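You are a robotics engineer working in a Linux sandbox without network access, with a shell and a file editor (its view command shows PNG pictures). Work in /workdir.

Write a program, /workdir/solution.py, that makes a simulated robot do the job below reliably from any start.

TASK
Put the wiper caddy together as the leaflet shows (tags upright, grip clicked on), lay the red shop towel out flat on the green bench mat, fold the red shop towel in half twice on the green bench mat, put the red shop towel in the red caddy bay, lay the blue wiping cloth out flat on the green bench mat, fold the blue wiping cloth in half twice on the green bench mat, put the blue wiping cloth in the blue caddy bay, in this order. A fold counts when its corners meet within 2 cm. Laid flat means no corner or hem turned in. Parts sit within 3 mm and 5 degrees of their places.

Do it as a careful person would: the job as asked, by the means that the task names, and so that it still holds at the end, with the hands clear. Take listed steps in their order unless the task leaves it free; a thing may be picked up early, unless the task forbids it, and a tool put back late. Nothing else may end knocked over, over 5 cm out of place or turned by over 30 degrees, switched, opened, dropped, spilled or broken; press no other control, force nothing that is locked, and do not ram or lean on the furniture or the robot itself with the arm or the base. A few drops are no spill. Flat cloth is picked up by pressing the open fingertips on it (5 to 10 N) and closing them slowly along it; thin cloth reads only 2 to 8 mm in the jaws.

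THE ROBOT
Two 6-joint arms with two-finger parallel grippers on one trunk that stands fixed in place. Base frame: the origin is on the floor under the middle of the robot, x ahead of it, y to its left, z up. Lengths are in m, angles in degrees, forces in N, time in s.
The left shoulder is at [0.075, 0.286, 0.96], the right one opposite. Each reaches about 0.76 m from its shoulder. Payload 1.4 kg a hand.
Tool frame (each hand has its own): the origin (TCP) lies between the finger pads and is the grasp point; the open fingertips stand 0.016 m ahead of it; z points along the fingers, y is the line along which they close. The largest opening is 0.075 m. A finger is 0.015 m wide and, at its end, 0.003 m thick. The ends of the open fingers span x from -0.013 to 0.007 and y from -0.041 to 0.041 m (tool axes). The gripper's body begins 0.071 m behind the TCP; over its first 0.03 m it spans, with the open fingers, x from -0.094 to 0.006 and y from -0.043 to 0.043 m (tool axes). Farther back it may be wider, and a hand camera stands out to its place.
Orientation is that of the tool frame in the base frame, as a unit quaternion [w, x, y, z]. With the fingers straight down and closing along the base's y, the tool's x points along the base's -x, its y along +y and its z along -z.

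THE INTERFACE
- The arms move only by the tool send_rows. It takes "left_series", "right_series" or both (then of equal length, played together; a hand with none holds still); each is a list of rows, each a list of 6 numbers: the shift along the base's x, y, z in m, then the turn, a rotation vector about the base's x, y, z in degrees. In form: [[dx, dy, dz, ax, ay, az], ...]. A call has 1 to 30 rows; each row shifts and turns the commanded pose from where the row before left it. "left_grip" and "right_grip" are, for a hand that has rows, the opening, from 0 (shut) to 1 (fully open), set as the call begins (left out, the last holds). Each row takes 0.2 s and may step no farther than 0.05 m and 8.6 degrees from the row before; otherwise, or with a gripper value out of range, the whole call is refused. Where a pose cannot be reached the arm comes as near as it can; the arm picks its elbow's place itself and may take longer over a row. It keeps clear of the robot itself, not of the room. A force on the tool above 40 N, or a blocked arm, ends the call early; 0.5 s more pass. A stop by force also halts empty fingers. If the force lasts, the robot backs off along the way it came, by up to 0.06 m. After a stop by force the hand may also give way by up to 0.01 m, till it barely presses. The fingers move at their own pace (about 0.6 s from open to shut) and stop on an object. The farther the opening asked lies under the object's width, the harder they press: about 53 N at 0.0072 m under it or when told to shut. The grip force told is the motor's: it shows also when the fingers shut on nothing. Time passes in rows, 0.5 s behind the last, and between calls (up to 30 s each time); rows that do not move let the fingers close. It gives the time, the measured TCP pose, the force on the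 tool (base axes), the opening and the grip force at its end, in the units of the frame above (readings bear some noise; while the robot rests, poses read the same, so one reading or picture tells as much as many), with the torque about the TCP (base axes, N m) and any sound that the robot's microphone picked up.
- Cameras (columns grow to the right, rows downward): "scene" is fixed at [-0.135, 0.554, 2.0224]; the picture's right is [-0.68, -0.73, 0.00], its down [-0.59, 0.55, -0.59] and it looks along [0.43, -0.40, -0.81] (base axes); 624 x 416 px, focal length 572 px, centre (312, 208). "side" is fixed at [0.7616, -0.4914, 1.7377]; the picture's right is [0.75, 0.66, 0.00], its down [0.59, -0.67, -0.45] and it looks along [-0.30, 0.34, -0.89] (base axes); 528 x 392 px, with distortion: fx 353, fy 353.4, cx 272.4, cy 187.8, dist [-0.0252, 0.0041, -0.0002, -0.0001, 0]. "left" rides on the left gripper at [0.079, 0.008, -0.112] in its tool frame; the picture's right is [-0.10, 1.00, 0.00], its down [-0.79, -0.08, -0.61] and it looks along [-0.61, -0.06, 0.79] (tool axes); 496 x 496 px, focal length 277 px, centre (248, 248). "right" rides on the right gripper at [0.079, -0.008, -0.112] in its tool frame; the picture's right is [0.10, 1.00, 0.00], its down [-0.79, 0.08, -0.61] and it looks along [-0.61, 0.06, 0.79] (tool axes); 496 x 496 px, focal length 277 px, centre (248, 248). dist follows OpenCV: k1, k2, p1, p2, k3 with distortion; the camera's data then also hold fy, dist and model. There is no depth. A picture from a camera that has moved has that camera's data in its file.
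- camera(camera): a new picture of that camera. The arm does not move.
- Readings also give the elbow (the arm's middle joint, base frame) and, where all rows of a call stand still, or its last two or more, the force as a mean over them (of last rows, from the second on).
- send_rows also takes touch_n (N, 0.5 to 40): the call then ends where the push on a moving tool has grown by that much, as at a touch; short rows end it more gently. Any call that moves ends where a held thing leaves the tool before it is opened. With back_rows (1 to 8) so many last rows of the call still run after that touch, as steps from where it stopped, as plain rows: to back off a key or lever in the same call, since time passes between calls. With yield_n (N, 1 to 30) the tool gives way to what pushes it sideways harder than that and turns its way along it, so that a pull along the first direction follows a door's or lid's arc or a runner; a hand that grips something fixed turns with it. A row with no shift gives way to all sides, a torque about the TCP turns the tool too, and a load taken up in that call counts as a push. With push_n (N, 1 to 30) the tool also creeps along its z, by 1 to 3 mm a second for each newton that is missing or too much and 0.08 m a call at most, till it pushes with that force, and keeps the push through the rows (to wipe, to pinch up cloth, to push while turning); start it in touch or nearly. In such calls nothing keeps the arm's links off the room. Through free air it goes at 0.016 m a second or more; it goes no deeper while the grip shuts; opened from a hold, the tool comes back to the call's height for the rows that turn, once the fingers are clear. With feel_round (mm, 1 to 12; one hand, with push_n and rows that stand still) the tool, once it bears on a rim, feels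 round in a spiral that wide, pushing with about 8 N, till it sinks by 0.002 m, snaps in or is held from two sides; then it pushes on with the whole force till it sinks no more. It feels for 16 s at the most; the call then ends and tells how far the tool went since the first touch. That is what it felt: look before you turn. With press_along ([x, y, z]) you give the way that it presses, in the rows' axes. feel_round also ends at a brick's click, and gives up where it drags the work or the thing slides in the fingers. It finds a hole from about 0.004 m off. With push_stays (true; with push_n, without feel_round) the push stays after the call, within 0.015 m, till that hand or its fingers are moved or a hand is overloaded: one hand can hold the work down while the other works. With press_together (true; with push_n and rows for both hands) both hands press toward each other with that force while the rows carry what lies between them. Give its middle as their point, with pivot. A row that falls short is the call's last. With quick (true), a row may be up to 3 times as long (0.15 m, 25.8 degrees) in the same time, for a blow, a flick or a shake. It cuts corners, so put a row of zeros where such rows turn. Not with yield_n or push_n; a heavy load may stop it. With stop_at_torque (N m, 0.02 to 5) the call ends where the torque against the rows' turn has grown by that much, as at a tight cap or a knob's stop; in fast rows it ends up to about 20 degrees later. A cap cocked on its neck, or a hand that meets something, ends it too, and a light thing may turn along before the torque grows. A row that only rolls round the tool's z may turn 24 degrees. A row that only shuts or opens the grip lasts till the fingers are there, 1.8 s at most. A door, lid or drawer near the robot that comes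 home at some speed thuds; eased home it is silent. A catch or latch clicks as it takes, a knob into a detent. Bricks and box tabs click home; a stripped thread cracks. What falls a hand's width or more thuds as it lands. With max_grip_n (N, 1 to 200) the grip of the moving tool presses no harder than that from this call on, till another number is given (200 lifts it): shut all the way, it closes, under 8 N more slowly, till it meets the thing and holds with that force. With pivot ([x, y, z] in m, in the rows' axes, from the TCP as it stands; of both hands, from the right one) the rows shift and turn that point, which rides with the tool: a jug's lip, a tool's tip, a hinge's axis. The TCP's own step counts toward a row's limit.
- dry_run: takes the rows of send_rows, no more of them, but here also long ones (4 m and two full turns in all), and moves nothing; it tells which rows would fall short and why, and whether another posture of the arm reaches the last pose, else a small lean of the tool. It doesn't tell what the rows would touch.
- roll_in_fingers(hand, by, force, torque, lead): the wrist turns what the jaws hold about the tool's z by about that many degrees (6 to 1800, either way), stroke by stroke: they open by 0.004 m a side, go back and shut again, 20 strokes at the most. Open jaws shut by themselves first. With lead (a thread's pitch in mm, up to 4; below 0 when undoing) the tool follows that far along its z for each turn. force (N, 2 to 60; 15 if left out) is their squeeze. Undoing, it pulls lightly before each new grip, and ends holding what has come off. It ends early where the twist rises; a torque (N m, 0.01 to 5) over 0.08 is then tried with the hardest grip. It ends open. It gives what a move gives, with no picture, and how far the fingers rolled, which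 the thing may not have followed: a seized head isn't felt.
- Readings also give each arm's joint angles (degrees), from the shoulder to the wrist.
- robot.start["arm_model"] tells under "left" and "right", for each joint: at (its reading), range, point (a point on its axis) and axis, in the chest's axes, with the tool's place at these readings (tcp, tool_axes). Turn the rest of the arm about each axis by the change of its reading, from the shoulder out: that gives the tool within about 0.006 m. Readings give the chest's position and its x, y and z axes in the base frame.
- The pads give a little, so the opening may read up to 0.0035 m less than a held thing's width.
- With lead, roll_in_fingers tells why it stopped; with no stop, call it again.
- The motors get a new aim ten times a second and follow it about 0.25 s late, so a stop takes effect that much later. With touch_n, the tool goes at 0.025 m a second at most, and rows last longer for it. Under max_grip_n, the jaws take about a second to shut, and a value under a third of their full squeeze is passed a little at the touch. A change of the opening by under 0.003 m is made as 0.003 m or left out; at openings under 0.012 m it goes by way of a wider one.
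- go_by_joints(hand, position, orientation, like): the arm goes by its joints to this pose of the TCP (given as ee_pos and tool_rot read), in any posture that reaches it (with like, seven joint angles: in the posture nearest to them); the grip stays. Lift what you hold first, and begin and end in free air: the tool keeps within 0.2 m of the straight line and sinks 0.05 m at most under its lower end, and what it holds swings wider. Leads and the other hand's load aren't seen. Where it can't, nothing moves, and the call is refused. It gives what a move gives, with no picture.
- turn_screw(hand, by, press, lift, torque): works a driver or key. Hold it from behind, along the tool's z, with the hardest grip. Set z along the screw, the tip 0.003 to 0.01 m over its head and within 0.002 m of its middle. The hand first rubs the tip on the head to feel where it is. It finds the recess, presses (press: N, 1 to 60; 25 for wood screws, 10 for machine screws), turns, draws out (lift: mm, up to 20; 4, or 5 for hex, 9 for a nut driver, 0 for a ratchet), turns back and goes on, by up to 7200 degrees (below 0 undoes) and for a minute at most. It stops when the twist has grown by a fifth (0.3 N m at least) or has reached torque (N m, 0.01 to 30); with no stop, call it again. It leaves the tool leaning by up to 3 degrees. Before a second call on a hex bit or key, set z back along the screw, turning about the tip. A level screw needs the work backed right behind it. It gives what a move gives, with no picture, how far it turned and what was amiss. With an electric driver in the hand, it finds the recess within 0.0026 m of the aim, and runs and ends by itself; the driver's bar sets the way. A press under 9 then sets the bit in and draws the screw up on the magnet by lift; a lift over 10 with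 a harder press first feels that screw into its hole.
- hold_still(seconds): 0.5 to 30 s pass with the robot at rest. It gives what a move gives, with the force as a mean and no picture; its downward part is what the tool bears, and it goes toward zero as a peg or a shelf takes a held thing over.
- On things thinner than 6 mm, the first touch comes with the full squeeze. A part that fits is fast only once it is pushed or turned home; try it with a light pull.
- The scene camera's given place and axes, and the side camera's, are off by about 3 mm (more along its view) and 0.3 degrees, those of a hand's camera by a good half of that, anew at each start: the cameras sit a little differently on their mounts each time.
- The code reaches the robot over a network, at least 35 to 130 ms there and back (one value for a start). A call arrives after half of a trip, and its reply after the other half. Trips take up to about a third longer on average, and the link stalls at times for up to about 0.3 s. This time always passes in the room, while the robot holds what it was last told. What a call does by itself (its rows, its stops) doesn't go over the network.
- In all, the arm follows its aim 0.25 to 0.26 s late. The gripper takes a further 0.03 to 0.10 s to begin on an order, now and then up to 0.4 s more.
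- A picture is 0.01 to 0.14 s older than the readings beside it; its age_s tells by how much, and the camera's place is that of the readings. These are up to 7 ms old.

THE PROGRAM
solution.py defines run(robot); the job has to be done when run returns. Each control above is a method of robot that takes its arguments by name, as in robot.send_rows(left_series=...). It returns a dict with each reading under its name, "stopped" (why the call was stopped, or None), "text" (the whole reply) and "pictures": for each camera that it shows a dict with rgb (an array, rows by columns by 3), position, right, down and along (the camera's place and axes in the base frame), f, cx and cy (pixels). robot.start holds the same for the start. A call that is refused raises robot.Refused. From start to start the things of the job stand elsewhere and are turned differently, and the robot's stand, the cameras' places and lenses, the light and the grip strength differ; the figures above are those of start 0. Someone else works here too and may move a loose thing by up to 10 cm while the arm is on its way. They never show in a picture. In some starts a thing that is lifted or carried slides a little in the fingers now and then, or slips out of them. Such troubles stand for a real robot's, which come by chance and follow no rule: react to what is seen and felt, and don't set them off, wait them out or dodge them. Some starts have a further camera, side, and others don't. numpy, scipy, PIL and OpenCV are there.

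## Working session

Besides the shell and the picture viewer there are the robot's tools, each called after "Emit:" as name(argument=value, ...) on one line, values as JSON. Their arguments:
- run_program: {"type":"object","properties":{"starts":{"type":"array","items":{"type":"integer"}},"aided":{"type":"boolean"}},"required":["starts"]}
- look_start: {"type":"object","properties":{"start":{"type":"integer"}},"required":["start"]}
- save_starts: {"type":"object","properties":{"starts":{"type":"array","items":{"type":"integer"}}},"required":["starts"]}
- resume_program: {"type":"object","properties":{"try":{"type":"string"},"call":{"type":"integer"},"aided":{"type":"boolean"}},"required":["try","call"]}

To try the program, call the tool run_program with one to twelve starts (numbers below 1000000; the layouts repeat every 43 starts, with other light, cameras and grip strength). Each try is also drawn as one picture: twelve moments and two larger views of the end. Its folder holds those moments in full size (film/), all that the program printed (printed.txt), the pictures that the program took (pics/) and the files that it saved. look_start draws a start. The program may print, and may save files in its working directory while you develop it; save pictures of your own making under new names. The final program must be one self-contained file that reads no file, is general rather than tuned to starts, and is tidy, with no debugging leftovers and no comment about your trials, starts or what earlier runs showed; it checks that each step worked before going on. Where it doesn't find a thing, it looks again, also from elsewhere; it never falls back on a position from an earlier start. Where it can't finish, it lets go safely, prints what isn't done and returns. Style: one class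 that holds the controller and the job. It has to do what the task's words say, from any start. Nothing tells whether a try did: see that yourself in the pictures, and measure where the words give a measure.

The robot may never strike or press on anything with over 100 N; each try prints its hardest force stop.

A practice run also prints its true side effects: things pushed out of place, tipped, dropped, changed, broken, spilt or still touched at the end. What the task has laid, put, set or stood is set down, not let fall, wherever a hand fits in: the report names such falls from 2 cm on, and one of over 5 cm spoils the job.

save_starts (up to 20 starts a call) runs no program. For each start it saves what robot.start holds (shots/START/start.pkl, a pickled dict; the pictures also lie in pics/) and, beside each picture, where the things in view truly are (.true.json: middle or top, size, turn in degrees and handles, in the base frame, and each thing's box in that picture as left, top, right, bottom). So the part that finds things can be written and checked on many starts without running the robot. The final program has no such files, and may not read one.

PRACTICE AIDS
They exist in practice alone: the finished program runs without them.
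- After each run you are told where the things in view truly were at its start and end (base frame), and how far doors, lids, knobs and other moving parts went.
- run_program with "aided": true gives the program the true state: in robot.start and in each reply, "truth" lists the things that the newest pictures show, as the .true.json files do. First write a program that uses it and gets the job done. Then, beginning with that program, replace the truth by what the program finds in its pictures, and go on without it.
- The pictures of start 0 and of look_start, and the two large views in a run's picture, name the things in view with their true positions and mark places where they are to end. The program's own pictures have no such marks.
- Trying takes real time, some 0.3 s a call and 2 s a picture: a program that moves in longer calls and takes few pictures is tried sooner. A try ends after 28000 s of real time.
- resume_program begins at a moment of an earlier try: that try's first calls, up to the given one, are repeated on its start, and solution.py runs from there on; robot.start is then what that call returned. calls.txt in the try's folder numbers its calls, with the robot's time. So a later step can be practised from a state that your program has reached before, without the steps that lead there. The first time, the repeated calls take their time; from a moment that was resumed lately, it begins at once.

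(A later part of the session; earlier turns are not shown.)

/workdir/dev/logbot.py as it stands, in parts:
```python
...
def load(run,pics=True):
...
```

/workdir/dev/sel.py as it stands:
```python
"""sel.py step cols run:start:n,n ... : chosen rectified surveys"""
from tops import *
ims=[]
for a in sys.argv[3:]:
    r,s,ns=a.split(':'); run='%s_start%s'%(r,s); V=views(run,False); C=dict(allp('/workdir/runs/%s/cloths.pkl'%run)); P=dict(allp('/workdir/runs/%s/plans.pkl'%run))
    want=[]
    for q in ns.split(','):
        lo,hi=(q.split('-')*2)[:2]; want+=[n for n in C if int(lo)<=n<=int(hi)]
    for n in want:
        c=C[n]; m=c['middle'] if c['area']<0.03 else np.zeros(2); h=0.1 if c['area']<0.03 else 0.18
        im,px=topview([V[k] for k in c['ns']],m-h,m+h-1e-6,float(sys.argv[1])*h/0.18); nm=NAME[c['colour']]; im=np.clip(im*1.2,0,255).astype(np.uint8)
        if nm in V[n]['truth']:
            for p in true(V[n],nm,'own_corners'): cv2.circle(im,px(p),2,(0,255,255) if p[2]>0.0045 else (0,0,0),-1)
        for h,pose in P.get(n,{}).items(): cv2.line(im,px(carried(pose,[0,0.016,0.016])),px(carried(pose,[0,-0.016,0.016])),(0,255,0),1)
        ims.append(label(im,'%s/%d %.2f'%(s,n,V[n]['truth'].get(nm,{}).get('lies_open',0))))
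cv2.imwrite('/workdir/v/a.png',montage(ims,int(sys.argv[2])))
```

```bash
cd /workdir; for f in $(grep -l "HANG bay" runs/*/dev.txt); do echo $f; grep "^HANG" $f | tail -9 | cut -c1-170; done; cat src/30_assembly.py
```

```text
runs/035_start7/dev.txt
HANG edge [[-93, -32, 3], [-94, -34, 5], [-88, -26, 7], [-64, -15, 5]] [ 3.  9. 10. 26. 34. 36.]
HANG over [[93, -430, 1], [92, -458, 27], [105, -443, 42], [103, -440, 24]] [18. 21. 25. 27. 38. 45.]
HANG rim [[89, -434, 1], [90, -444, 31], [105, -426, 37], [96, -426, 21]] [18. 21. 23. 24. 32. 40.]
HANG down [[88, -401, 43], [88, -395, 25], [92, -385, 15], [95, -392, 11]] [ 9. 15. 16. 19. 32. 34.]
HANG bay [[88, -401, 43], [88, -395, 24], [89, -384, 14], [95, -392, 11]] [10. 15. 15. 20. 34. 34.]
runs/038_start7/dev.txt
HANG up2 [[-43, 129, 3], [1, 89, 3], [-86, 163, 19], [-73, 185, 26]] [ 26.  57.  59.  68. 115. 123.]
HANG top [[-40, 133, 3], [1, 89, 3], [-85, 125, 3], [-86, 133, 3]] [ 8. 46. 46. 60. 93. 97.]
HANG scoop [[-40, 133, 3], [1, 89, 3], [-85, 125, 3], [-87, 132, 3]] [ 7. 46. 47. 60. 93. 98.]
HANG in [[-40, 133, 3], [1, 89, 3], [-85, 125, 3], [-87, 132, 3]] [ 7. 46. 47. 60. 93. 98.]
HANG shut [[-40, 133, 3], [1, 89, 3], [-87, 122, 3], [-86, 124, 3]] [ 2. 47. 48. 60. 94. 94.]
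HANG over [[211, -401, 23], [159, -452, 2], [113, -479, 73], [83, -408, 58]] [ 76.  79.  89. 104. 133. 135.]
HANG rim [[226, -401, 27], [216, -459, 6], [62, -421, 29], [98, -318, 6]] [ 62. 112. 154. 160. 165. 184.]
HANG down [[223, -401, 7], [195, -374, 42], [69, -370, 5], [110, -298, 18]] [ 52.  84. 117. 131. 153. 157.]
HANG bay [[223, -401, 7], [196, -374, 41], [68, -371, 5], [110, -298, 18]] [ 51.  85. 117. 133. 153. 158.]
runs/039_start7/dev.txt
HANG up2 [[-112, 201, 28], [-112, 159, 31], [-92, 165, 21], [-72, 196, 35]] [23. 39. 41. 42. 42. 55.]
HANG top [[-115, 130, 3], [-117, 116, 3], [-94, 124, 3], [-74, 126, 11]] [14. 22. 22. 24. 42. 45.]
HANG scoop [[-115, 130, 3], [-117, 116, 3], [-94, 124, 3], [-74, 126, 11]] [14. 22. 22. 24. 42. 45.]
HANG in [[-116, 132, 3], [-119, 118, 3], [-94, 124, 3], [-75, 127, 9]] [14. 20. 23. 26. 42. 45.]
HANG shut [[-117, 132, 3], [-119, 118, 3], [-94, 123, 3], [-75, 127, 10]] [14. 21. 25. 25. 43. 45.]
HANG over [[96, -418, 27], [108, -475, 79], [101, -473, 80], [115, -418, 66]] [ 7. 43. 58. 59. 77. 78.]
HANG rim [[92, -428, 23], [84, -435, 31], [81, -421, 43], [119, -340, 21]] [ 13.  19.  24.  92.  92. 102.]
HANG down [[89, -373, 7], [77, -374, 10], [72, -356, 6], [129, -296, 14]] [12. 19. 24. 83. 87. 94.]
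HANG bay [[88, -373, 6], [77, -375, 9], [72, -357, 6], [128, -297, 15]] [12. 19. 23. 83. 86. 93.]
runs/040_start7/dev.txt
HANG up2 [[-83, 171, 12], [-106, 148, 18], [-107, 152, 28], [-75, 177, 36]] [11. 26. 33. 35. 41. 46.]
HANG top [[-95, 139, 3], [-109, 133, 3], [-113, 121, 4], [-87, 135, 8]] [10. 13. 15. 23. 25. 30.]
HANG scoop [[-95, 139, 3], [-109, 133, 3], [-113, 121, 4], [-87, 135, 8]] [10. 13. 15. 23. 25. 30.]
HANG in [[-95, 139, 3], [-109, 133, 3], [-113, 121, 3], [-87, 135, 8]] [10. 13. 15. 23. 25. 30.]
HANG shut [[-96, 139, 3], [-109, 133, 3], [-113, 121, 3], [-87, 135, 8]] [11. 13. 14. 23. 25. 30.]
HANG over [[113, -426, 23], [123, -464, 83], [116, -472, 86], [114, -419, 47]] [11. 25. 58. 66. 72. 78.]
HANG rim [[112, -439, 28], [97, -446, 32], [84, -431, 36], [111, -419, 41]] [17. 20. 24. 30. 30. 32.]
HANG down [[109, -380, 12], [93, -384, 13], [80, -371, 7], [104, -365, 7]] [17. 17. 19. 23. 25. 31.]
HANG bay [[110, -380, 12], [93, -384, 13], [79, -369, 7], [105, -365, 7]] [17. 17. 21. 23. 26. 33.]

    # ------------------------------------------------------------ finding and taking the parts

    def gap_to_things(self, hand, pose, opening, but=None):
        """The least distance from a hand to the caddy and the parts, and from all but its fingers to the bench."""
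        centres, radii = (values[6:] for values in self.balls(hand, pose))
        jaws = jaw_points(pose, opening)
        boxes = [(compose(self.caddy, (np.array(foot), np.eye(3))), size) for foot, size in CADDY_WALLS]
        boxes += [(self.leaflet, LEAFLET_SIZE)] + [(place, PART_SIZE[name]) for name, place in self.parts.items() if name != but]
        return min((centres[:, 2] - radii).min(),
                   *(min(box_gap(jaws, *box).min(), (box_gap(centres, *box) - radii).min()) for box in boxes))

    def fly(self, goals, height=0.15, **options):
        """Move the hands to their poses over the top of everything on the bench."""
        return self.move({hand: [(at_height(position, max(position[2], height)), rotation)
                                 for position, rotation in (self.aim(hand), goal)] + [goal]
                          for hand, goal in goals.items()}, **options)

    def find_part(self, name):
        """Search the bench for a part, and make sure of it from close by; gives the close views."""
        places = level_grid((-0.18, -0.66), (0.45, 0.2), 0.004, PART_FOOT[name]).reshape(-1, 3)
        places = places[(abs(carried(inverse(self.caddy), places)[:, :2]) - CADDY_HALF).max(1) > 0.01]
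        for attempt in range(4):
            if attempt or not self.overview:
                self.overview = []
                for target, yaw in (((0.2, -0.08, 0), 20), ((0.25, -0.35, 0), -5), ((0.15, -0.48, 0), -45), ((-0.04, -0.5, 0), -75)):
                    self.fly({'right': self.view_pose('right', target, 0.4, yaw + 12 * attempt, 26)}, openings={'right': 0.0})
                    self.overview.append(self.look('right'))
            place = search_part(name, self.overview, places)[0]
            views = self.inspect_part(name, place)
            if views:
                return views
            if attempt:
                places = places[length(places - place[0]) > 0.03]
        raise RuntimeError(f'the {name} is not to be found standing on the bench')

    def inspect_part(self, name, place):
        """Fix a part's pose from two close views; gives them, or None if the part is not there."""
        views = []
        top = carried(place, PART_SIZE[name][2] * Z)
        for off in (-45, 15):
            self.fly({'right': self.view_pose('right', top, 0.24, self.bearing('right', top) + off, 28)}, openings={'right': 0.03})
            views.append(self.look('right'))
        near = level_grid(place[0] - 0.012, place[0] + 0.012, 0.003, PART_FOOT[name]).reshape(-1, 3)
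        place, match = search_part(name, views, near)
        say('INSPECT', name, match, place[0], heading(place[1][:, 0]))
        if match < PART_MATCH:
            return None
        self.parts[name] = place
        return views

    def plan_grasp(self, name):
        """The right hand's most upright pose, and its opening, for taking a part across its thickness."""
        place, size = self.parts[name], PART_SIZE[name]
        if name == 'grip':
            choices = itertools.product(range(-24, 65, 4), range(-32, 33, 4), (0, 15, -15, 30, -30, 42, -42, 54, -54), (0, 0.015, 0.028))
        else:
            choices = itertools.product(range(-24, 67, 3), [0], range(-15, 16, 5), (0, 0.008, 0.015))
        choices = sorted(choices, key=lambda c: np.hypot(c[0], 1.5 * c[1]) + abs(c[2]) + 700 * c[3])
        for (lean, roll, skew, nearer), way in itertools.product(choices, (0, 180)):
            rotation = turn(Z, way + skew) @ turn(X, roll) @ hand_rotation(0, lean)
            overlap = {'grip': 0.009 + 0.012 * rotation[2, 2] ** 4, 'divider': 0.034}.get(name, 0.027)
            tips = at_height(0.006 * rotation[:, 2] - nearer * toward(way), size[2] - overlap)
            pose = compose(place, (tips - FINGERTIP * rotation[:, 2], rotation))
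            if arm_joints('right', compose(self.bench, pose))[1] < -0.12:
                continue
            path = [pose, shifted(pose, 0.03 * Z), shifted(pose, -0.02 * pose[1][:, 2])]
            if min(self.room('right', p) for p in path) > 3:
                opening = next((width for width in np.arange(size[1] + 0.015, FULL_OPENING, 0.004)
                                if box_gap(jaw_points(pose, width), place, size).min() > 0.003), None)
                if opening and all(self.gap_to_things('right', p, opening, name) > 0.003 for p in path):
                    say('GRASP', name, lean, roll, skew, nearer, way, round(opening, 3))
                    return pose, opening
        raise RuntimeError(f'the {name} is out of reach')

    def holds_part(self, name):
        return -0.0036 < self.opening('right') - PART_SIZE[name][1] < 0.006

    def take_part(self, name, views, wary):
        """Grasp a part and lift it clear; gives its pose in the right hand, or None if that failed.
        When wary, the hand stays off unless its last look shows the part still there."""
        grasp, opening = self.plan_grasp(name)
        back = -grasp[1][:, 2]
        self.fly({'right': shifted(grasp, 0.02 * back + 0.035 * Z)}, openings={'right': opening}, max_grip_n=200)
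        views = views + [self.look('right')]
        planned = self.parts[name]
        say('LAST', fit_standing_part(name, views[-1:], planned)[1])
        if wary and fit_standing_part(name, views[-1:], planned)[1] < PART_MATCH / 2:
            return None
        place = fit_standing_part(name, views, planned)[0]
        grasp = compose(place, compose(inverse(planned), grasp))
        self.move({'right': shifted(grasp, 0.02 * back + 0.012 * Z)}, speed=0.06)
        self.move_on({'right': grasp}, speed=0.04)
        held = compose(inverse(self.pose('right')), place)
        self.set_fingers({'right': 0.0})
        self.report(name)
        if self.holds_part(name) and abs(held[1][1, 0]) < 0.35:
            if self.shift(['right'], 0.035 * Z, speed=0.05) and self.holds_part(name):
                del self.parts[name]
                return held
        self.set_fingers({'right': self.opening('right') + 0.015})
        self.shift(['right'], 0.02 * back + 0.03 * Z, speed=0.08)
        return None

    def set_on_mat(self, name, held):
        """Set the part in the right hand down on the mat, where it can be taken from straight above."""
        place = np.array([-0.01, -0.04, MAT_TOP]), turn(Z, heading((self.aim('right')[1] @ held[1])[:, 0]))
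        pose = compose(place, inverse(held))
        self.fly({'right': shifted(pose, 0.012 * Z)})
        self.move_on({'right': shifted(pose, -0.002 * Z)}, speed=0.03)
        self.set_fingers({'right': PART_SIZE[name][1] + 0.014})
        self.shift(['right'], -0.04 * pose[1][:, 2], speed=0.08)
        self.parts[name] = place

    # ------------------------------------------------------------ putting the caddy together

    def seat_of(self, name):
        """Where a part belongs."""
        position, yaw = PART_SEAT[name]
        return compose(self.caddy, (np.array(position), turn(Z, yaw)))

    def held_for(self, place, held):
        """How the hand holds a part, counted that way round in which it best reaches a place with it."""
        across = np.sign(held[1][1, 1]) * Y
        held = held[0] * [1, 0, 1], from_rotvec(np.cross(held[1][:, 1], across)) @ held[1]
        return max((compose(held, (np.zeros(3), turn(Z, way))) for way in (0, 180)),
                   key=lambda held: self.room('right', compose(place, inverse(held))))

    def show_part(self, name, held):
        """Hold a part over the mat, and give its pose in the hand as both hands' cameras show it."""
        place = np.array([0.04, -0.07, 0.025]), np.eye(3)
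        held = self.held_for(place, held)
        self.fly({'right': compose(place, inverse(held)), 'left': self.view_pose('left', place[0], 0.36, -70, 50)}, CARRY_HEIGHT)
        views = [self.look(hand) for hand in HANDS]
        self.park('left')
        tool = views[1]['tool']
        fits = [fit_part(name, part_pieces(name), views, compose(tool, held), np.array([0.003 * k, 0.001, 0.003 * k, 0.01, 0.04 * k, 0.01]))
                for k in (1, 3)]
        say('INHAND', name, [round(float(f[1]), 2) for f in fits], *[((compose(inverse(compose(tool, held)), f[0])[0] * 1000).round(1), np.degrees(to_rotvec(compose(tool, held)[1].T @ f[0][1])).round(1)) for f in fits])
        place, match = fits[int(fits[1][1] > fits[0][1] + 0.04)]
        return compose(inverse(tool), place) if match > PART_MATCH - 0.1 else held

    def fit_in(self, name, held):
        """Carry the part in the right hand to its seat and put it in; tells whether it went in."""
        held = self.held_for(self.seat_of(name), held)
        corner, mouth = PART_SIZE[name][0] / 2 * X, PART_MOUTH[name]

        def tool(along, aside, height, rise=0.0):
            tilt = from_rotvec(rise / PART_SIZE[name][0] * Y)
            return compose(compose(self.seat_of(name), (corner + [along, aside, height] - tilt @ corner, tilt)), inverse(held))

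        def offset():
            return carried(inverse(self.seat_of(name)), compose(self.pose('right'), held)[0])

        def down_to(height):
            off = offset()
            return self.holds_part(name) and off[2] < height and abs(off[1]) < 0.0045 and abs(off[0]) < 0.0065

        self.fly({'right': tool(0, 0, mouth + 0.025)}, CARRY_HEIGHT)
        if not self.holds_part(name):
            return False
        self.parts[name] = compose(self.pose('right'), held)
        moved = self.look('right')['caddy moved']
        del self.parts[name]
        if moved:
            return False
        self.report(name, held)
        if name == 'grip':
            self.move({'right': tool(0, 0, mouth + 0.01)}, speed=0.05)
            self.move_on({'right': tool(0, 0, mouth + 0.003)}, speed=0.03)
            self.report(name, held)
            self.move_on({'right': tool(0, 0, mouth - 0.009)}, speed=0.03)
            self.report(name, held)
            rim = offset()[2]
            for along in (0, 0.0025, -0.0025, 0.005, -0.005):
                if not down_to(mouth - 0.005) and self.holds_part(name):
                    self.move({'right': [tool(along, 0.003, rim + 0.003), tool(along, 0.003, rim - 0.003),
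                                         tool(along, -0.006, rim - 0.005), tool(along, 0.001, rim - 0.012)]}, speed=0.02)
                    self.report(name, held)
            went_in = down_to(mouth - 0.005) and self.push_home(shifted(self.pose('right'), -offset()[2] * Z))
            self.report(name, held)
        else:
            lead, wall = (0.0035, 0.0) if name == 'divider' else (0.006, 0.005)
            self.move({'right': tool(-lead, wall, mouth + 0.011, 0.012)}, speed=0.05)
            self.move_on({'right': tool(-lead, wall, mouth + 0.005, 0.012)}, speed=0.03)
            self.report(name, held)
            self.move_on({'right': [tool(-lead, -wall, mouth + 0.005, 0.012), tool(-lead, -wall, mouth - 0.006, 0.012),
                                    tool(0.005, -wall, mouth - 0.006, 0.012), tool(0.004, -wall, mouth - 0.008),
                                    tool(0, 0, mouth - 0.014)]}, speed=0.02, spin=8)
            self.report(name, held)
            lowest = next((h for h in np.arange(-0.003, mouth - 0.014, 0.002)
                           if self.gap_to_things('right', tool(0, 0, h), 0.01) > 0.001), mouth - 0.014)
            went_in = down_to(mouth - 0.007) and self.move({'right': tool(0, 0, lowest)}, speed=0.03) and down_to(max(lowest, 0) + 0.007)
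            self.report(name, held)
        if not went_in:
            self.move({'right': tool(0, 0, mouth + 0.02)}, speed=0.04)
        return went_in

    def push_home(self, pose):
        """Push straight down from a pose, ever harder, until a click is heard; tells whether it was."""
        for force in (14, 22, 30):
            self.move({'right': self.pushing('right', pose, -force * Z)}, speed=0.04, rest=1)
            clicked = bool(re.search(r'heard:.*(snap|click)', self.reading['text']))
            if clicked or self.reading['stopped']:
                break
        self.move({'right': pose}, speed=0.08)
        return clicked

    def off_seat(self, name):
        """How far a part is seen to be from its seat, as a twist in the seat's axes; None if it is not seen there."""
        seat, views = self.seat_of(name), []
        top = carried(seat, PART_SIZE[name][2] * Z)
        for yaw, slant in ((65, 55), (95, 50)) if 'tag' in name else ((-35, 35), (35, 35)):
            self.fly({'right': self.view_pose('right', top, 0.24, yaw, slant)}, openings={'right': 0.03})
            views.append(self.look('right'))
        place, match = fit_part(name, part_pieces(name, 0.05), views, self.seat_of(name), np.array([0.002, 0.001, 0.005, 0.01, 0.05, 0.01]))
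        off = compose(inverse(self.seat_of(name)), place)
        say('SEAT', name, round(match, 2), (off[0] * 1000).round(1), np.degrees(to_rotvec(off[1])).round(1))
        return np.r_[off[0], to_rotvec(off[1])] if match > PART_MATCH - 0.1 else None

    def assemble(self, name):
        views = self.find_part(name)
        for attempt in range(7):
            held = self.take_part(name, views, attempt % 2 == 0)
            if held and (name != 'grip' or self.pose('right')[1][2, 2] < -0.998):
                self.mark('taken')
                for again in range(4):
                    if self.fit_in(name, held):
                        self.set_fingers({'right': PART_SIZE[name][1] + 0.012})
                        self.shift(['right'], 0.05 * Z, speed=0.08)
                        self.parts[name] = self.seat_of(name)
                        return self.off_seat(name)
                    if not self.holds_part(name):
                        raise RuntimeError('DROPPED ' + name)
                    self.find_caddy()
                    held = self.show_part(name, held)
            if held:
                self.set_on_mat(name, held)
            views = self.inspect_part(name, self.parts.pop(name))
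            if not views:
                self.overview = []
                views = self.find_part(name)
```

```bash
cd /workdir; cat src/15_parts.py; sed -n '/^def jaw_points/,/^def error_terms/p' src/10_head.py; sed -n '/^def colour_masks/,/^def outline_points/p' src/10_head.py; cat exp/e11.py; cat src/90_run.py 2>/dev/null
```

```text
# ---------------------------------------------------------------- the caddy's parts

def prism(outline, half_depth):
    return np.vstack([np.add(outline, half_depth), np.subtract(outline, half_depth)])


def part_pieces(name, hidden=0.0):
    """The prisms by whose outlines a part is known, without what its lowest stretch hides.
    A part's frame has its origin under the part's middle and x along it."""
    if name == 'divider':
        return [prism([(x0, 0, z0), (x1, 0, z1)], 0.0025 * Y) for x0, z0, x1, z1 in
                ((-0.035, 0.084, 0.035, 0.084), (-0.096, 0.046, -0.05, 0.07), (0.05, 0.07, 0.096, 0.046))]
    if name == 'grip':
        half = np.array([(0, 0.008, 0), (0, 0.012, 0.0205), (0, 0.008, 0.026)])
        return [prism(np.r_[half, half[::-1] * [1, -1, 1]], 0.045 * X)]
    return [prism([(-0.03, 0, hidden), (0.03, 0, hidden), (0.03, 0, 0.07), (-0.03, 0, 0.07)], 0.002 * Y)]


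def part_tone(name, view):
    """An image in which the part stands out from what is around it by about 1."""
    if name not in view:
        r, g, b = np.moveaxis(cv2.GaussianBlur(view['image'], (0, 0), 0.8) + 25, 2, 0)
        view[name] = {'divider': 4 * np.log(g), 'grip': -1.5 * np.log(np.max([r, g, b], 0)),
                      'red tag': 1.4 * np.log(r / g), 'blue tag': 1.4 * np.log(b / r)}[name]
    return view[name]


def outline_match(name, pieces, views, poses, reach):
    """For many poses (an array of positions, one of rotations): how well the views show the part's outline there."""
    total, seen = 0, 0.15
    for view in views:
        tone, clear = part_tone(name, view), view['clear'].astype(np.float32)
        contrasts, shown, weights = [], [], []
        for piece in pieces:
            corners = project(view, poses[0][:, None] + piece @ poses[1].transpose(0, 2, 1))
            rings = np.arange(len(piece)).reshape(2, -1)
            first = corners[:, np.r_[rings.ravel(), rings[0]]]
            along = corners[:, np.r_[np.roll(rings, 1, 1).ravel(), rings[1]]] - first
            normal = unit(along[..., ::-1] * [1, -1])
            beside = normal @ corners.transpose(0, 2, 1) - (normal * first).sum(-1, keepdims=True)
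            outward = (beside.max(-1) < 0.01) * 1.0 - (beside.min(-1) > -0.01)
            points = first + along * np.linspace(0.1, 0.9, 5)[:, None, None, None]
            step = reach * outward[..., None] * normal
            contrasts.append(np.tanh(sample(tone, points - step) - sample(tone, points + step)))
            shown.append(sample(clear, points + 2 * step) * sample(clear, points - 2 * step))
            weights.append(np.sqrt(length(along)) * abs(outward))
        weights = np.hstack(weights)
        weights = np.dstack(shown) * weights / (5 * weights.sum(1, keepdims=True) + 1e-9)
        total, seen = total + (np.dstack(contrasts) * weights).sum((0, 2)), seen + weights.sum((0, 2))
    return total / seen


def fit_part(name, pieces, views, pose, spread):
    """The pose near the given one that matches the views best, and the match. The spread tells how
    far it may be off, as shifts along and turns about the part's own axes."""
    random = np.random.default_rng(0)
    middle, covariance = np.zeros(6), np.diag(np.square(spread))
    for reach in np.r_[np.linspace(3, 1.5, 6), [1.5] * 4]:
        twists = random.multivariate_normal(middle, covariance, 200, check_valid='ignore')
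        poses = carried(pose, twists[:, :3]), pose[1] @ Rotation.from_rotvec(twists[:, 3:]).as_matrix()
        match = outline_match(name, pieces, views, poses, reach)
        best = np.argsort(0.002 * ((twists / np.maximum(spread, 1e-5)) ** 2).sum(1) - match)[:20]
        middle, covariance = twists[best].mean(0), np.cov(twists[best].T) + 0.15 * covariance
    return compose(pose, (middle[:3], from_rotvec(middle[3:]))), match[best].mean()


def fit_standing_part(name, views, pose):
    pieces = part_pieces(name, STAND_DEPTH)
    return fit_part(name, pieces, views, pose, [0.003, 0.003, 0, 0, 0, 0.006 / PART_SIZE[name][0]])


def search_part(name, views, places):
    """The pose, upright at one of the places, at which the views show the part best, and the match."""
    pieces = part_pieces(name, STAND_DEPTH)
    inner = np.vstack([0.6 * piece + 0.4 * piece.mean(0) for piece in pieces])
    widest = np.ones([15 if name == 'divider' else 81] * 2, np.uint8)
    lacks = [view['clear'] * (1 - np.tanh(cv2.dilate(cv2.morphologyEx(part_tone(name, view), cv2.MORPH_TOPHAT, widest), disc(2))))
             for view in views]

    def promise(points):
        lack = np.max([sample(image, project(view, points)) for view, image in zip(views, lacks)], 0)
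        return (1 - lack) * np.any([sample(view['clear'], project(view, points)) for view in views], 0)

    places = places[np.argsort(-promise(places + pieces[0].mean(0)))[:2500]]
    leads = []
    for yaw in np.arange(0, 180, 0.7 / PART_SIZE[name][0]):
        likely = places[np.argsort(-promise(places[:, None] + inner @ turn(Z, -yaw)).mean(1))[:400]]
        match = outline_match(name, pieces, views, (likely, turn(Z, yaw)[None]), 2.5)
        leads.append((match.max(), (likely[match.argmax()], turn(Z, yaw))))
    leads.sort(key=lambda lead: -lead[0])
    return max((fit_standing_part(name, views, pose) for _, pose in leads[:4]), key=lambda fit: fit[1])


def search_leaflet(views):
    """The pose of the leaflet, which leans back beyond the mat: the middle of its lower edge, with z up along it."""
    _, width, height = LEAFLET_SIZE
    sheet = [prism([(0, -width / 2, 0), (0, width / 2, 0), (0, width / 2, height), (0, -width / 2, height)], 0.001 * X)]
    places = level_grid((0.17, -0.25), (0.42, 0.25), 0.008, 0.001).reshape(-1, 3)
    rotations = [turn(Z, yaw) @ turn(Y, LEAFLET_LEAN) for yaw in range(-24, 25, 2)]
    match = np.array([outline_match('divider', sheet, views, (places, rotation[None]), 4.0) for rotation in rotations])
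    rotation, place = np.unravel_index(match.argmax(), match.shape)
    return places[place], rotations[rotation]
def jaw_points(pose, opening):
    """Points all over both fingers and the gripper's body."""
    body = np.array(list(itertools.product((-0.094, 0.006), (0, 0.043), (-0.071, -0.101))))
    ends = np.vstack([list(itertools.combinations(corners, 2)) for corners in (FINGER_OUTLINE + opening / 2 * Y, body)])
    half = np.linspace(ends[:, 0], ends[:, 1], 9).reshape(-1, 3)
    return carried(pose, np.r_[half, half * [1, -1, 1]])


def box_corners(foot, size):
    return carried(foot, np.array(list(itertools.product((-0.5, 0.5), (-0.5, 0.5), (0, 1)))) * size)


def box_gap(points, foot, size):
    """How far points lie outside a box, given by the pose under its middle and its size."""
    off = abs(carried(inverse(foot), points) - size[2] / 2 * Z) - np.array(size) / 2
    return length(np.maximum(off, 0)) + np.minimum(off.max(-1), 0)


def error_terms(hand, pose, play):
def colour_masks(rgb):
    r, g, b = np.moveaxis(cv2.GaussianBlur(rgb.astype(np.float32), (0, 0), 0.8) + 4, 2, 0)
    masks = {'green': (g > 1.18 * r) & (g > 1.07 * b),
             'red': (r > 1.3 * g) & (r > 1.3 * b) & (r - g > 2.2 * (g - b)),
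             'blue': (b > 1.42 * r) & (b > 1.17 * g)}
    return {name: mask.astype(np.uint8) for name, mask in masks.items()}


def white_balance(rgb):
    """The gains that give the mat its own colour; None if the picture shows too little of it."""
    mat = rgb[cv2.erode(colour_masks(rgb)['green'] * (rgb[..., 1] > 45), disc(4)) > 0]
    return (MAT_COLOUR / np.median(mat / mat[:, 1:2], 0)).astype(np.float32) if len(mat) > 2000 else None


def outline_points(view, mask, spacing=3):
def run(robot):
    j=Dev(robot); j.calibrate(); j.mark('cal')
    for name in PART_SIZE:
        try: say('DONE',name,j.assemble(name) is not None); j.report(name)
        except RuntimeError as e: say('ERR',e)
        j.mark(name)
    j.fly({h:j.park_pose(h) for h in HANDS}); j.mark('end')
```

```bash
cd /workdir; for s in 1 11; do echo == $s; grep -n -i -B3 -A3 "left the tool\|thud\|slid\|slip" runs/022_start$s/dev.txt | cut -c1-260 | head -50; done; grep -l "left the tool" runs/04*/dev.txt | wc -l; grep -h -o "heard:[^']*" runs/0[2-4]*/dev.txt | sort | uniq -c
```

```text
== 1
93-83 take_part 1r 1s t=114 | r [335.0, -270.7, 27.2] e[1.5, 0.4, 4.8] F[-0.2, -0.8, 0.8] op 24.3/54  
94-REPORT 84 grip true [  30. -315.  -74.] yaw 80 tilt 0 caddy [0. 0.]
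95-85 take_part 4r 2s t=115 | r [330.0, -270.9, 46.6] e[-3.7, 0.5, -10.7] F[-1.8, -0.3, -0.5] op 24.3/54  
96:86 fly 17r 2s t=117 | r [314.8, -264.5, 141.5] e[347.6, -223.3, 101.1] F[-0.1, 0.5, -0.8] op 0.0/39  STOP stopped in row 4 (right hand): the held thing left the tool; the commanded pose is now the measured one
97:    >> ['stopped in row 4 (right hand): the held thing left the tool; the commanded pose is now the measured one']
98-89 move_on 72r 12s t=134 | r [-28.0, -38.7, 32.5] e[4.4, -0.3, 7.1] F[-0.9, -0.7, 0.2] op 0.0/40  
99-90 set_on_mat 1r 1s t=135 | r [-27.9, -38.7, 32.5] e[4.6, -0.4, 7.1] F[-0.4, 0.3, -0.7] op 38.1/0  
100-91 set_on_mat 3r 1s t=136 | r [-62.3, -37.5, 51.1] e[3.6, -0.3, 4.0] F[-0.1, -0.6, -1.0] op 38.1/0  
--
164-REPORT 148 grip true [-2. -4. 14.] yaw 0 tilt 1 caddy [0. 0.] belief [-2.7 -5.5 11.9] [-0.9  0.1 -0.2]
165-REPORT 149 grip true [-2. -4. 14.] yaw 0 tilt 1 caddy [0. 0.] belief [-2.7 -5.5 11.9] [-0.9  0.1 -0.2]
166-150 fit_in 5r 2s t=222 | r [39.9, -303.6, 130.2] e[0.1, 0.3, 1.6] F[0.0, 0.1, -0.9] op 23.0/54  
167:151 fly 14r 4s t=225 | r [-78.1, -252.9, 326.6] e[2.4, -0.5, 5.5] F[-0.3, -0.4, -0.8] op 0.0/36  STOP stopped in row 14 (right hand): the held thing left the tool; the commanded pose is now the measured one
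168:    >> ['heard: thud', 'stopped in row 14 (right hand): the held thing left the tool; the commanded pose is now the measured one']
169-152 look right support 138 innov [-0.   0.3  0.4] [ 0.24 -0.02 -0.24] 
170-153 look right support 271 innov [ 0.7 -0.  -0.3] [ 0.3   0.1  -0.26] caddy [  39.8 -304.6] -0.01
171-154 fly 20r 4s t=230 | r [41.0, -69.3, 50.7] e[2.3, 0.7, 4.5] F[3.0, 1.6, -0.4] op 0.0/36 | l [-15.3, 67.1, 214.8] e[0.2, 0.9, 2.7] F[-1.1, 0.4, -0.8] op 75.1/0  
== 11
181-REPORT 160 red tag true [ 1. -1. 13.] yaw 0 tilt 53 caddy [-0. -0.] belief [ 0.6 -0.9 27.1] [-0.3 -0.1 -0. ]
182-REPORT 161 red tag true [ 1. -1. 13.] yaw 0 tilt 53 caddy [-0. -0.] belief [ 0.6 -0.9 27.1] [-0.3 -0.1 -0. ]
183-162 fit_in 5r 3s t=211 | r [-57.6, -200.7, 124.3] e[-0.6, 0.9, -1.6] F[-0.2, 0.3, -0.3] op 2.9/53  
184:163 fly 7r 3s t=212 | r [-76.1, -206.8, 243.3] e[17.7, 7.9, -71.3] F[2.1, 0.1, 0.4] op 0.0/41  STOP stopped in row 4 (right hand): the held thing left the tool; the commanded pose is now the measured one
185:    >> ['heard: thud', 'stopped in row 4 (right hand): the held thing left the tool; the commanded pose is now the measured one']
186-164 look right support 126 innov [-0.1 -0.3  0.5] [-0.05  0.04 -0.22] 
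187-165 look right support 307 innov [ 0.8 -0.8  0.4] [-0.02  0.07 -0.22] caddy [  40.  -304.6] 0.04
188-166 fly 19r 5s t=217 | r [45.4, -70.5, 96.7] e[1.6, -0.0, 1.6] F[0.0, 0.0, 0.7] op 0.0/40 | l [-18.8, 66.5, 213.5] e[-2.4, 1.0, 0.7] F[-1.3, 0.7, -1.4] op 75.0/0  
12
      7 heard: snap
      2 heard: thud
```

```bash
cd /workdir; grep -n "INSPECT\|GRASP" runs/022_start11/dev.txt | head -12; grep -B2 "INSPECT" runs/022_start11/dev.txt | grep look | cut -c1-20 | tr '\n' ' '; ls runs/022_start11/im | tail -30 | tr '\n' ' '; cd dev; cat im.py | head -20; python3 - <<'E'
from logbot import load
L=load('/workdir/runs/022_start11',False)
for t in L[-1][3].get('truth',[]): print(t)
for t in L[0][3].get('truth',[]): print(t['name'],t.get('centre'),t.get('size'))
E
```

```text
36:INSPECT divider 0.6640479908273053 [-0.0376 -0.5078  0.006 ] 178.34908417679267
37:GRASP divider 0 0 0 0 180 0.02
71:INSPECT grip 0.5506500736864465 [ 0.1803 -0.0015  0.001 ] 38.58242179733223
72:GRASP grip 12 0 0 0 0 0.039
89:INSPECT grip 0.5356035257288827 [-0.0108 -0.0399  0.001 ] 38.62129180765369
90:GRASP grip 0 0 0 0 0 0.039
127:INSPECT red tag 0.5268589806214761 [ 0.0966 -0.4548  0.006 ] 179.7150361034519
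128:GRASP red tag 12 0 0 0 180 0.019
200:INSPECT blue tag 0.5648121234584519 [ 0.2918 -0.3947  0.006 ] 12.82373965228554
201:GRASP blue tag 54 0 0 0 0 0.019
38 look right suppor 66 look right suppor 81 look right suppor 111 look right suppo 174 look right suppo 0137_right.png 0138_right.png 0141_right.png 0143_right.png 0144_right.png 0147_right.png 0148_right.png 0150_left.png 0151_right.png 0154_right.png 0155_right.png 0158_right.png 0160_right.png 0161_right.png 0164_right.png 0165_right.png 0167_left.png 0168_right.png 0172_right.png 0174_right.png 0176_right.png 0180_right.png 0183_right.png 0184_right.png 0187_right.png 0189_right.png 0191_right.png 0195_right.png 0197_right.png 0198_right.png """im.py cols size run:n,n,n ... : raw pictures"""
from dv import *
import glob
ims=[]
for a in sys.argv[3:]:
    run,ns=a.split(':')
    for r in ns.split(','):
        lo,hi=(r.split('-')*2)[:2]
        for n in range(int(lo),int(hi)+1):
            for f in glob.glob('/workdir/runs/%s/im/%04d_*.png'%(run,n)):
                s=int(sys.argv[2]); ims.append(label(cv2.resize(cv2.imread(f),(s,s),interpolation=cv2.INTER_AREA),'%s/%d'%(run.split('start')[1],n)))
cv2.imwrite('/workdir/v/a.png',montage(ims,int(sys.argv[1]))); print(len(ims))
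{'name': 'divider', 'centre': [0.415, -0.456, 0.786], 'size': [0.192, 0.005, 0.084], 'yaw': -90.0, 'tilt': 0, 'foot_top_z': [0.744, 0.828]}
{'name': 'red tag', 'centre': [0.342, -0.29, 0.744], 'size': [0.06, 0.004, 0.07], 'yaw': -92.0, 'tilt': 90, 'foot_top_z': [0.742, 0.746]}
{'name': 'blue tag', 'centre': [0.515, -0.353, 0.779], 'size': [0.06, 0.004, 0.07], 'yaw': 0.0, 'tilt': 0, 'foot_top_z': [0.744, 0.814]}
{'name': 'carry grip', 'centre': [0.415, -0.456, 0.827], 'size': [0.09, 0.024, 0.026], 'yaw': -90.0, 'tilt': 0, 'foot_top_z': [0.814, 0.84]}
{'name': 'red shop towel', 'centre': [0.29, 0.139, 0.758], 'corners': [[0.212, 0.074, 0.743], [0.377, 0.097, 0.752], [0.335, 0.208, 0.764], [0.221, 0.187, 0.746]], 'top_z': 0.792, 'own_corners': [[0.323, 0.156, 0.741], [0.377, 0.097, 0.752], [0.219, 0.121, 0.741], [0.235, 0.208, 0.741]], 'lies_open': 0.25}
{'name': 'green bench mat', 'top': [0.375, -0.15, 0.742], 'size': [0.33, 0.33], 'yaw': -90.0}
{'name': 'red caddy bay', 'top': [0.318, -0.455, 0.744], 'size': [0.19, 0.182], 'yaw': -90.0}
{'name': 'blue wiping cloth', 'centre': [0.537, 0.19, 0.759], 'corners': [[0.496, 0.116, 0.742], [0.614, 0.255, 0.753], [0.559, 0.326, 0.741], [0.455, 0.171, 0.753]], 'top_z': 0.796, 'own_corners': [[0.464, 0.213, 0.741], [0.496, 0.116, 0.742], [0.506, 0.188, 0.773], [0.559, 0.326, 0.741]], 'lies_open': 0.3}
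{'name': 'blue caddy bay', 'top': [0.512, -0.455, 0.744], 'size': [0.19, 0.182], 'yaw': -90.0}
{'name': 'wiper caddy', 'centre': [0.415, -0.451, 0.765], 'size': [0.208, 0.386, 0.05], 'yaw': -90.0, 'tilt': 0, 'foot_top_z': [0.74, 0.79]}
{'name': 'divider stand', 'centre': [0.337, -0.656, 0.753], 'size': [0.16, 0.044, 0.026], 'yaw': -2.0, 'tilt': 0, 'foot_top_z': [0.74, 0.766]}
{'name': 'orange lead', 'centre': [0.43, 0.625, 0.743], 'corners': [[0.347, 0.607, 0.742], [0.534, 0.602, 0.747], [0.534, 0.647, 0.747], [0.339, 0.643, 0.742]], 'top_z': 0.747}
{'name': 'first tag stand', 'centre': [0.47, -0.605, 0.753], 'size': [0.07, 0.044, 0.026], 'yaw': 0.0, 'tilt': 0, 'foot_top_z': [0.74, 0.766]}
{'name': 'orange plug', 'centre': [0.562, 0.602, 0.747], 'size': [0.015, 0.015, 0.059], 'yaw': -90.0, 'tilt': 90, 'foot_top_z': [0.74, 0.755]}
{'name': 'orange plug', 'centre': [0.562, 0.647, 0.747], 'size': [0.015, 0.015, 0.059], 'yaw': -90.0, 'tilt': 90, 'foot_top_z': [0.74, 0.755]}
divider [0.337, -0.658, 0.788] [0.192, 0.005, 0.084]
red tag [0.47, -0.605, 0.781] [0.06, 0.004, 0.07]
blue tag [0.666, -0.546, 0.781] [0.06, 0.004, 0.07]
carry grip [0.558, -0.149, 0.754] [0.09, 0.024, 0.026]
red shop towel [0.29, 0.139, 0.758] None
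green bench mat None [0.33, 0.33]
red caddy bay None [0.19, 0.182]
blue wiping cloth [0.537, 0.19, 0.759] None
blue caddy bay None [0.19, 0.182]
divider stand [0.337, -0.658, 0.753] [0.16, 0.044, 0.026]
wiper caddy [0.415, -0.451, 0.765] [0.208, 0.386, 0.05]
first tag stand [0.47, -0.605, 0.753] [0.07, 0.044, 0.026]
```

```bash
cd /workdir/dev; python3 im.py 4 420 022_start11:137,141,150,151,165,167 022_start1:153,93
```

```text
8
```

View /workdir/v/a.png

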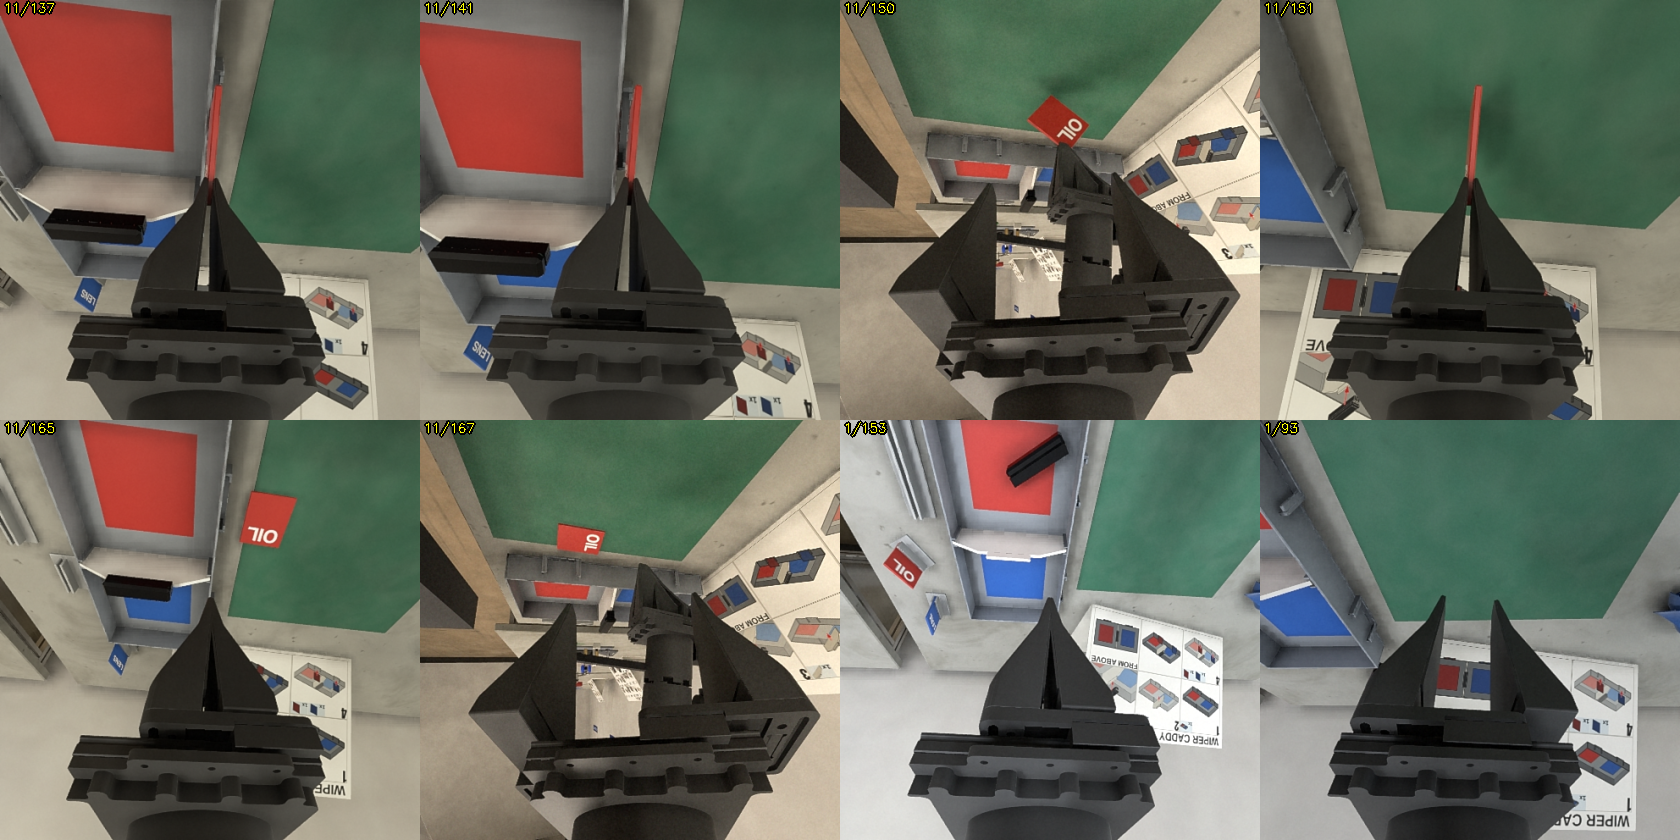

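```bash
cd /workdir/dev; python3 sel.py 0.0011 6 042:0:78,134,149,164,195 042:1:90,104,119 042:2:74,94,114,130 042:16:86,106,123,141,158,176 042:21:220,235 042:3:125,132 042:25:91,109
```

```text
(no output)
```

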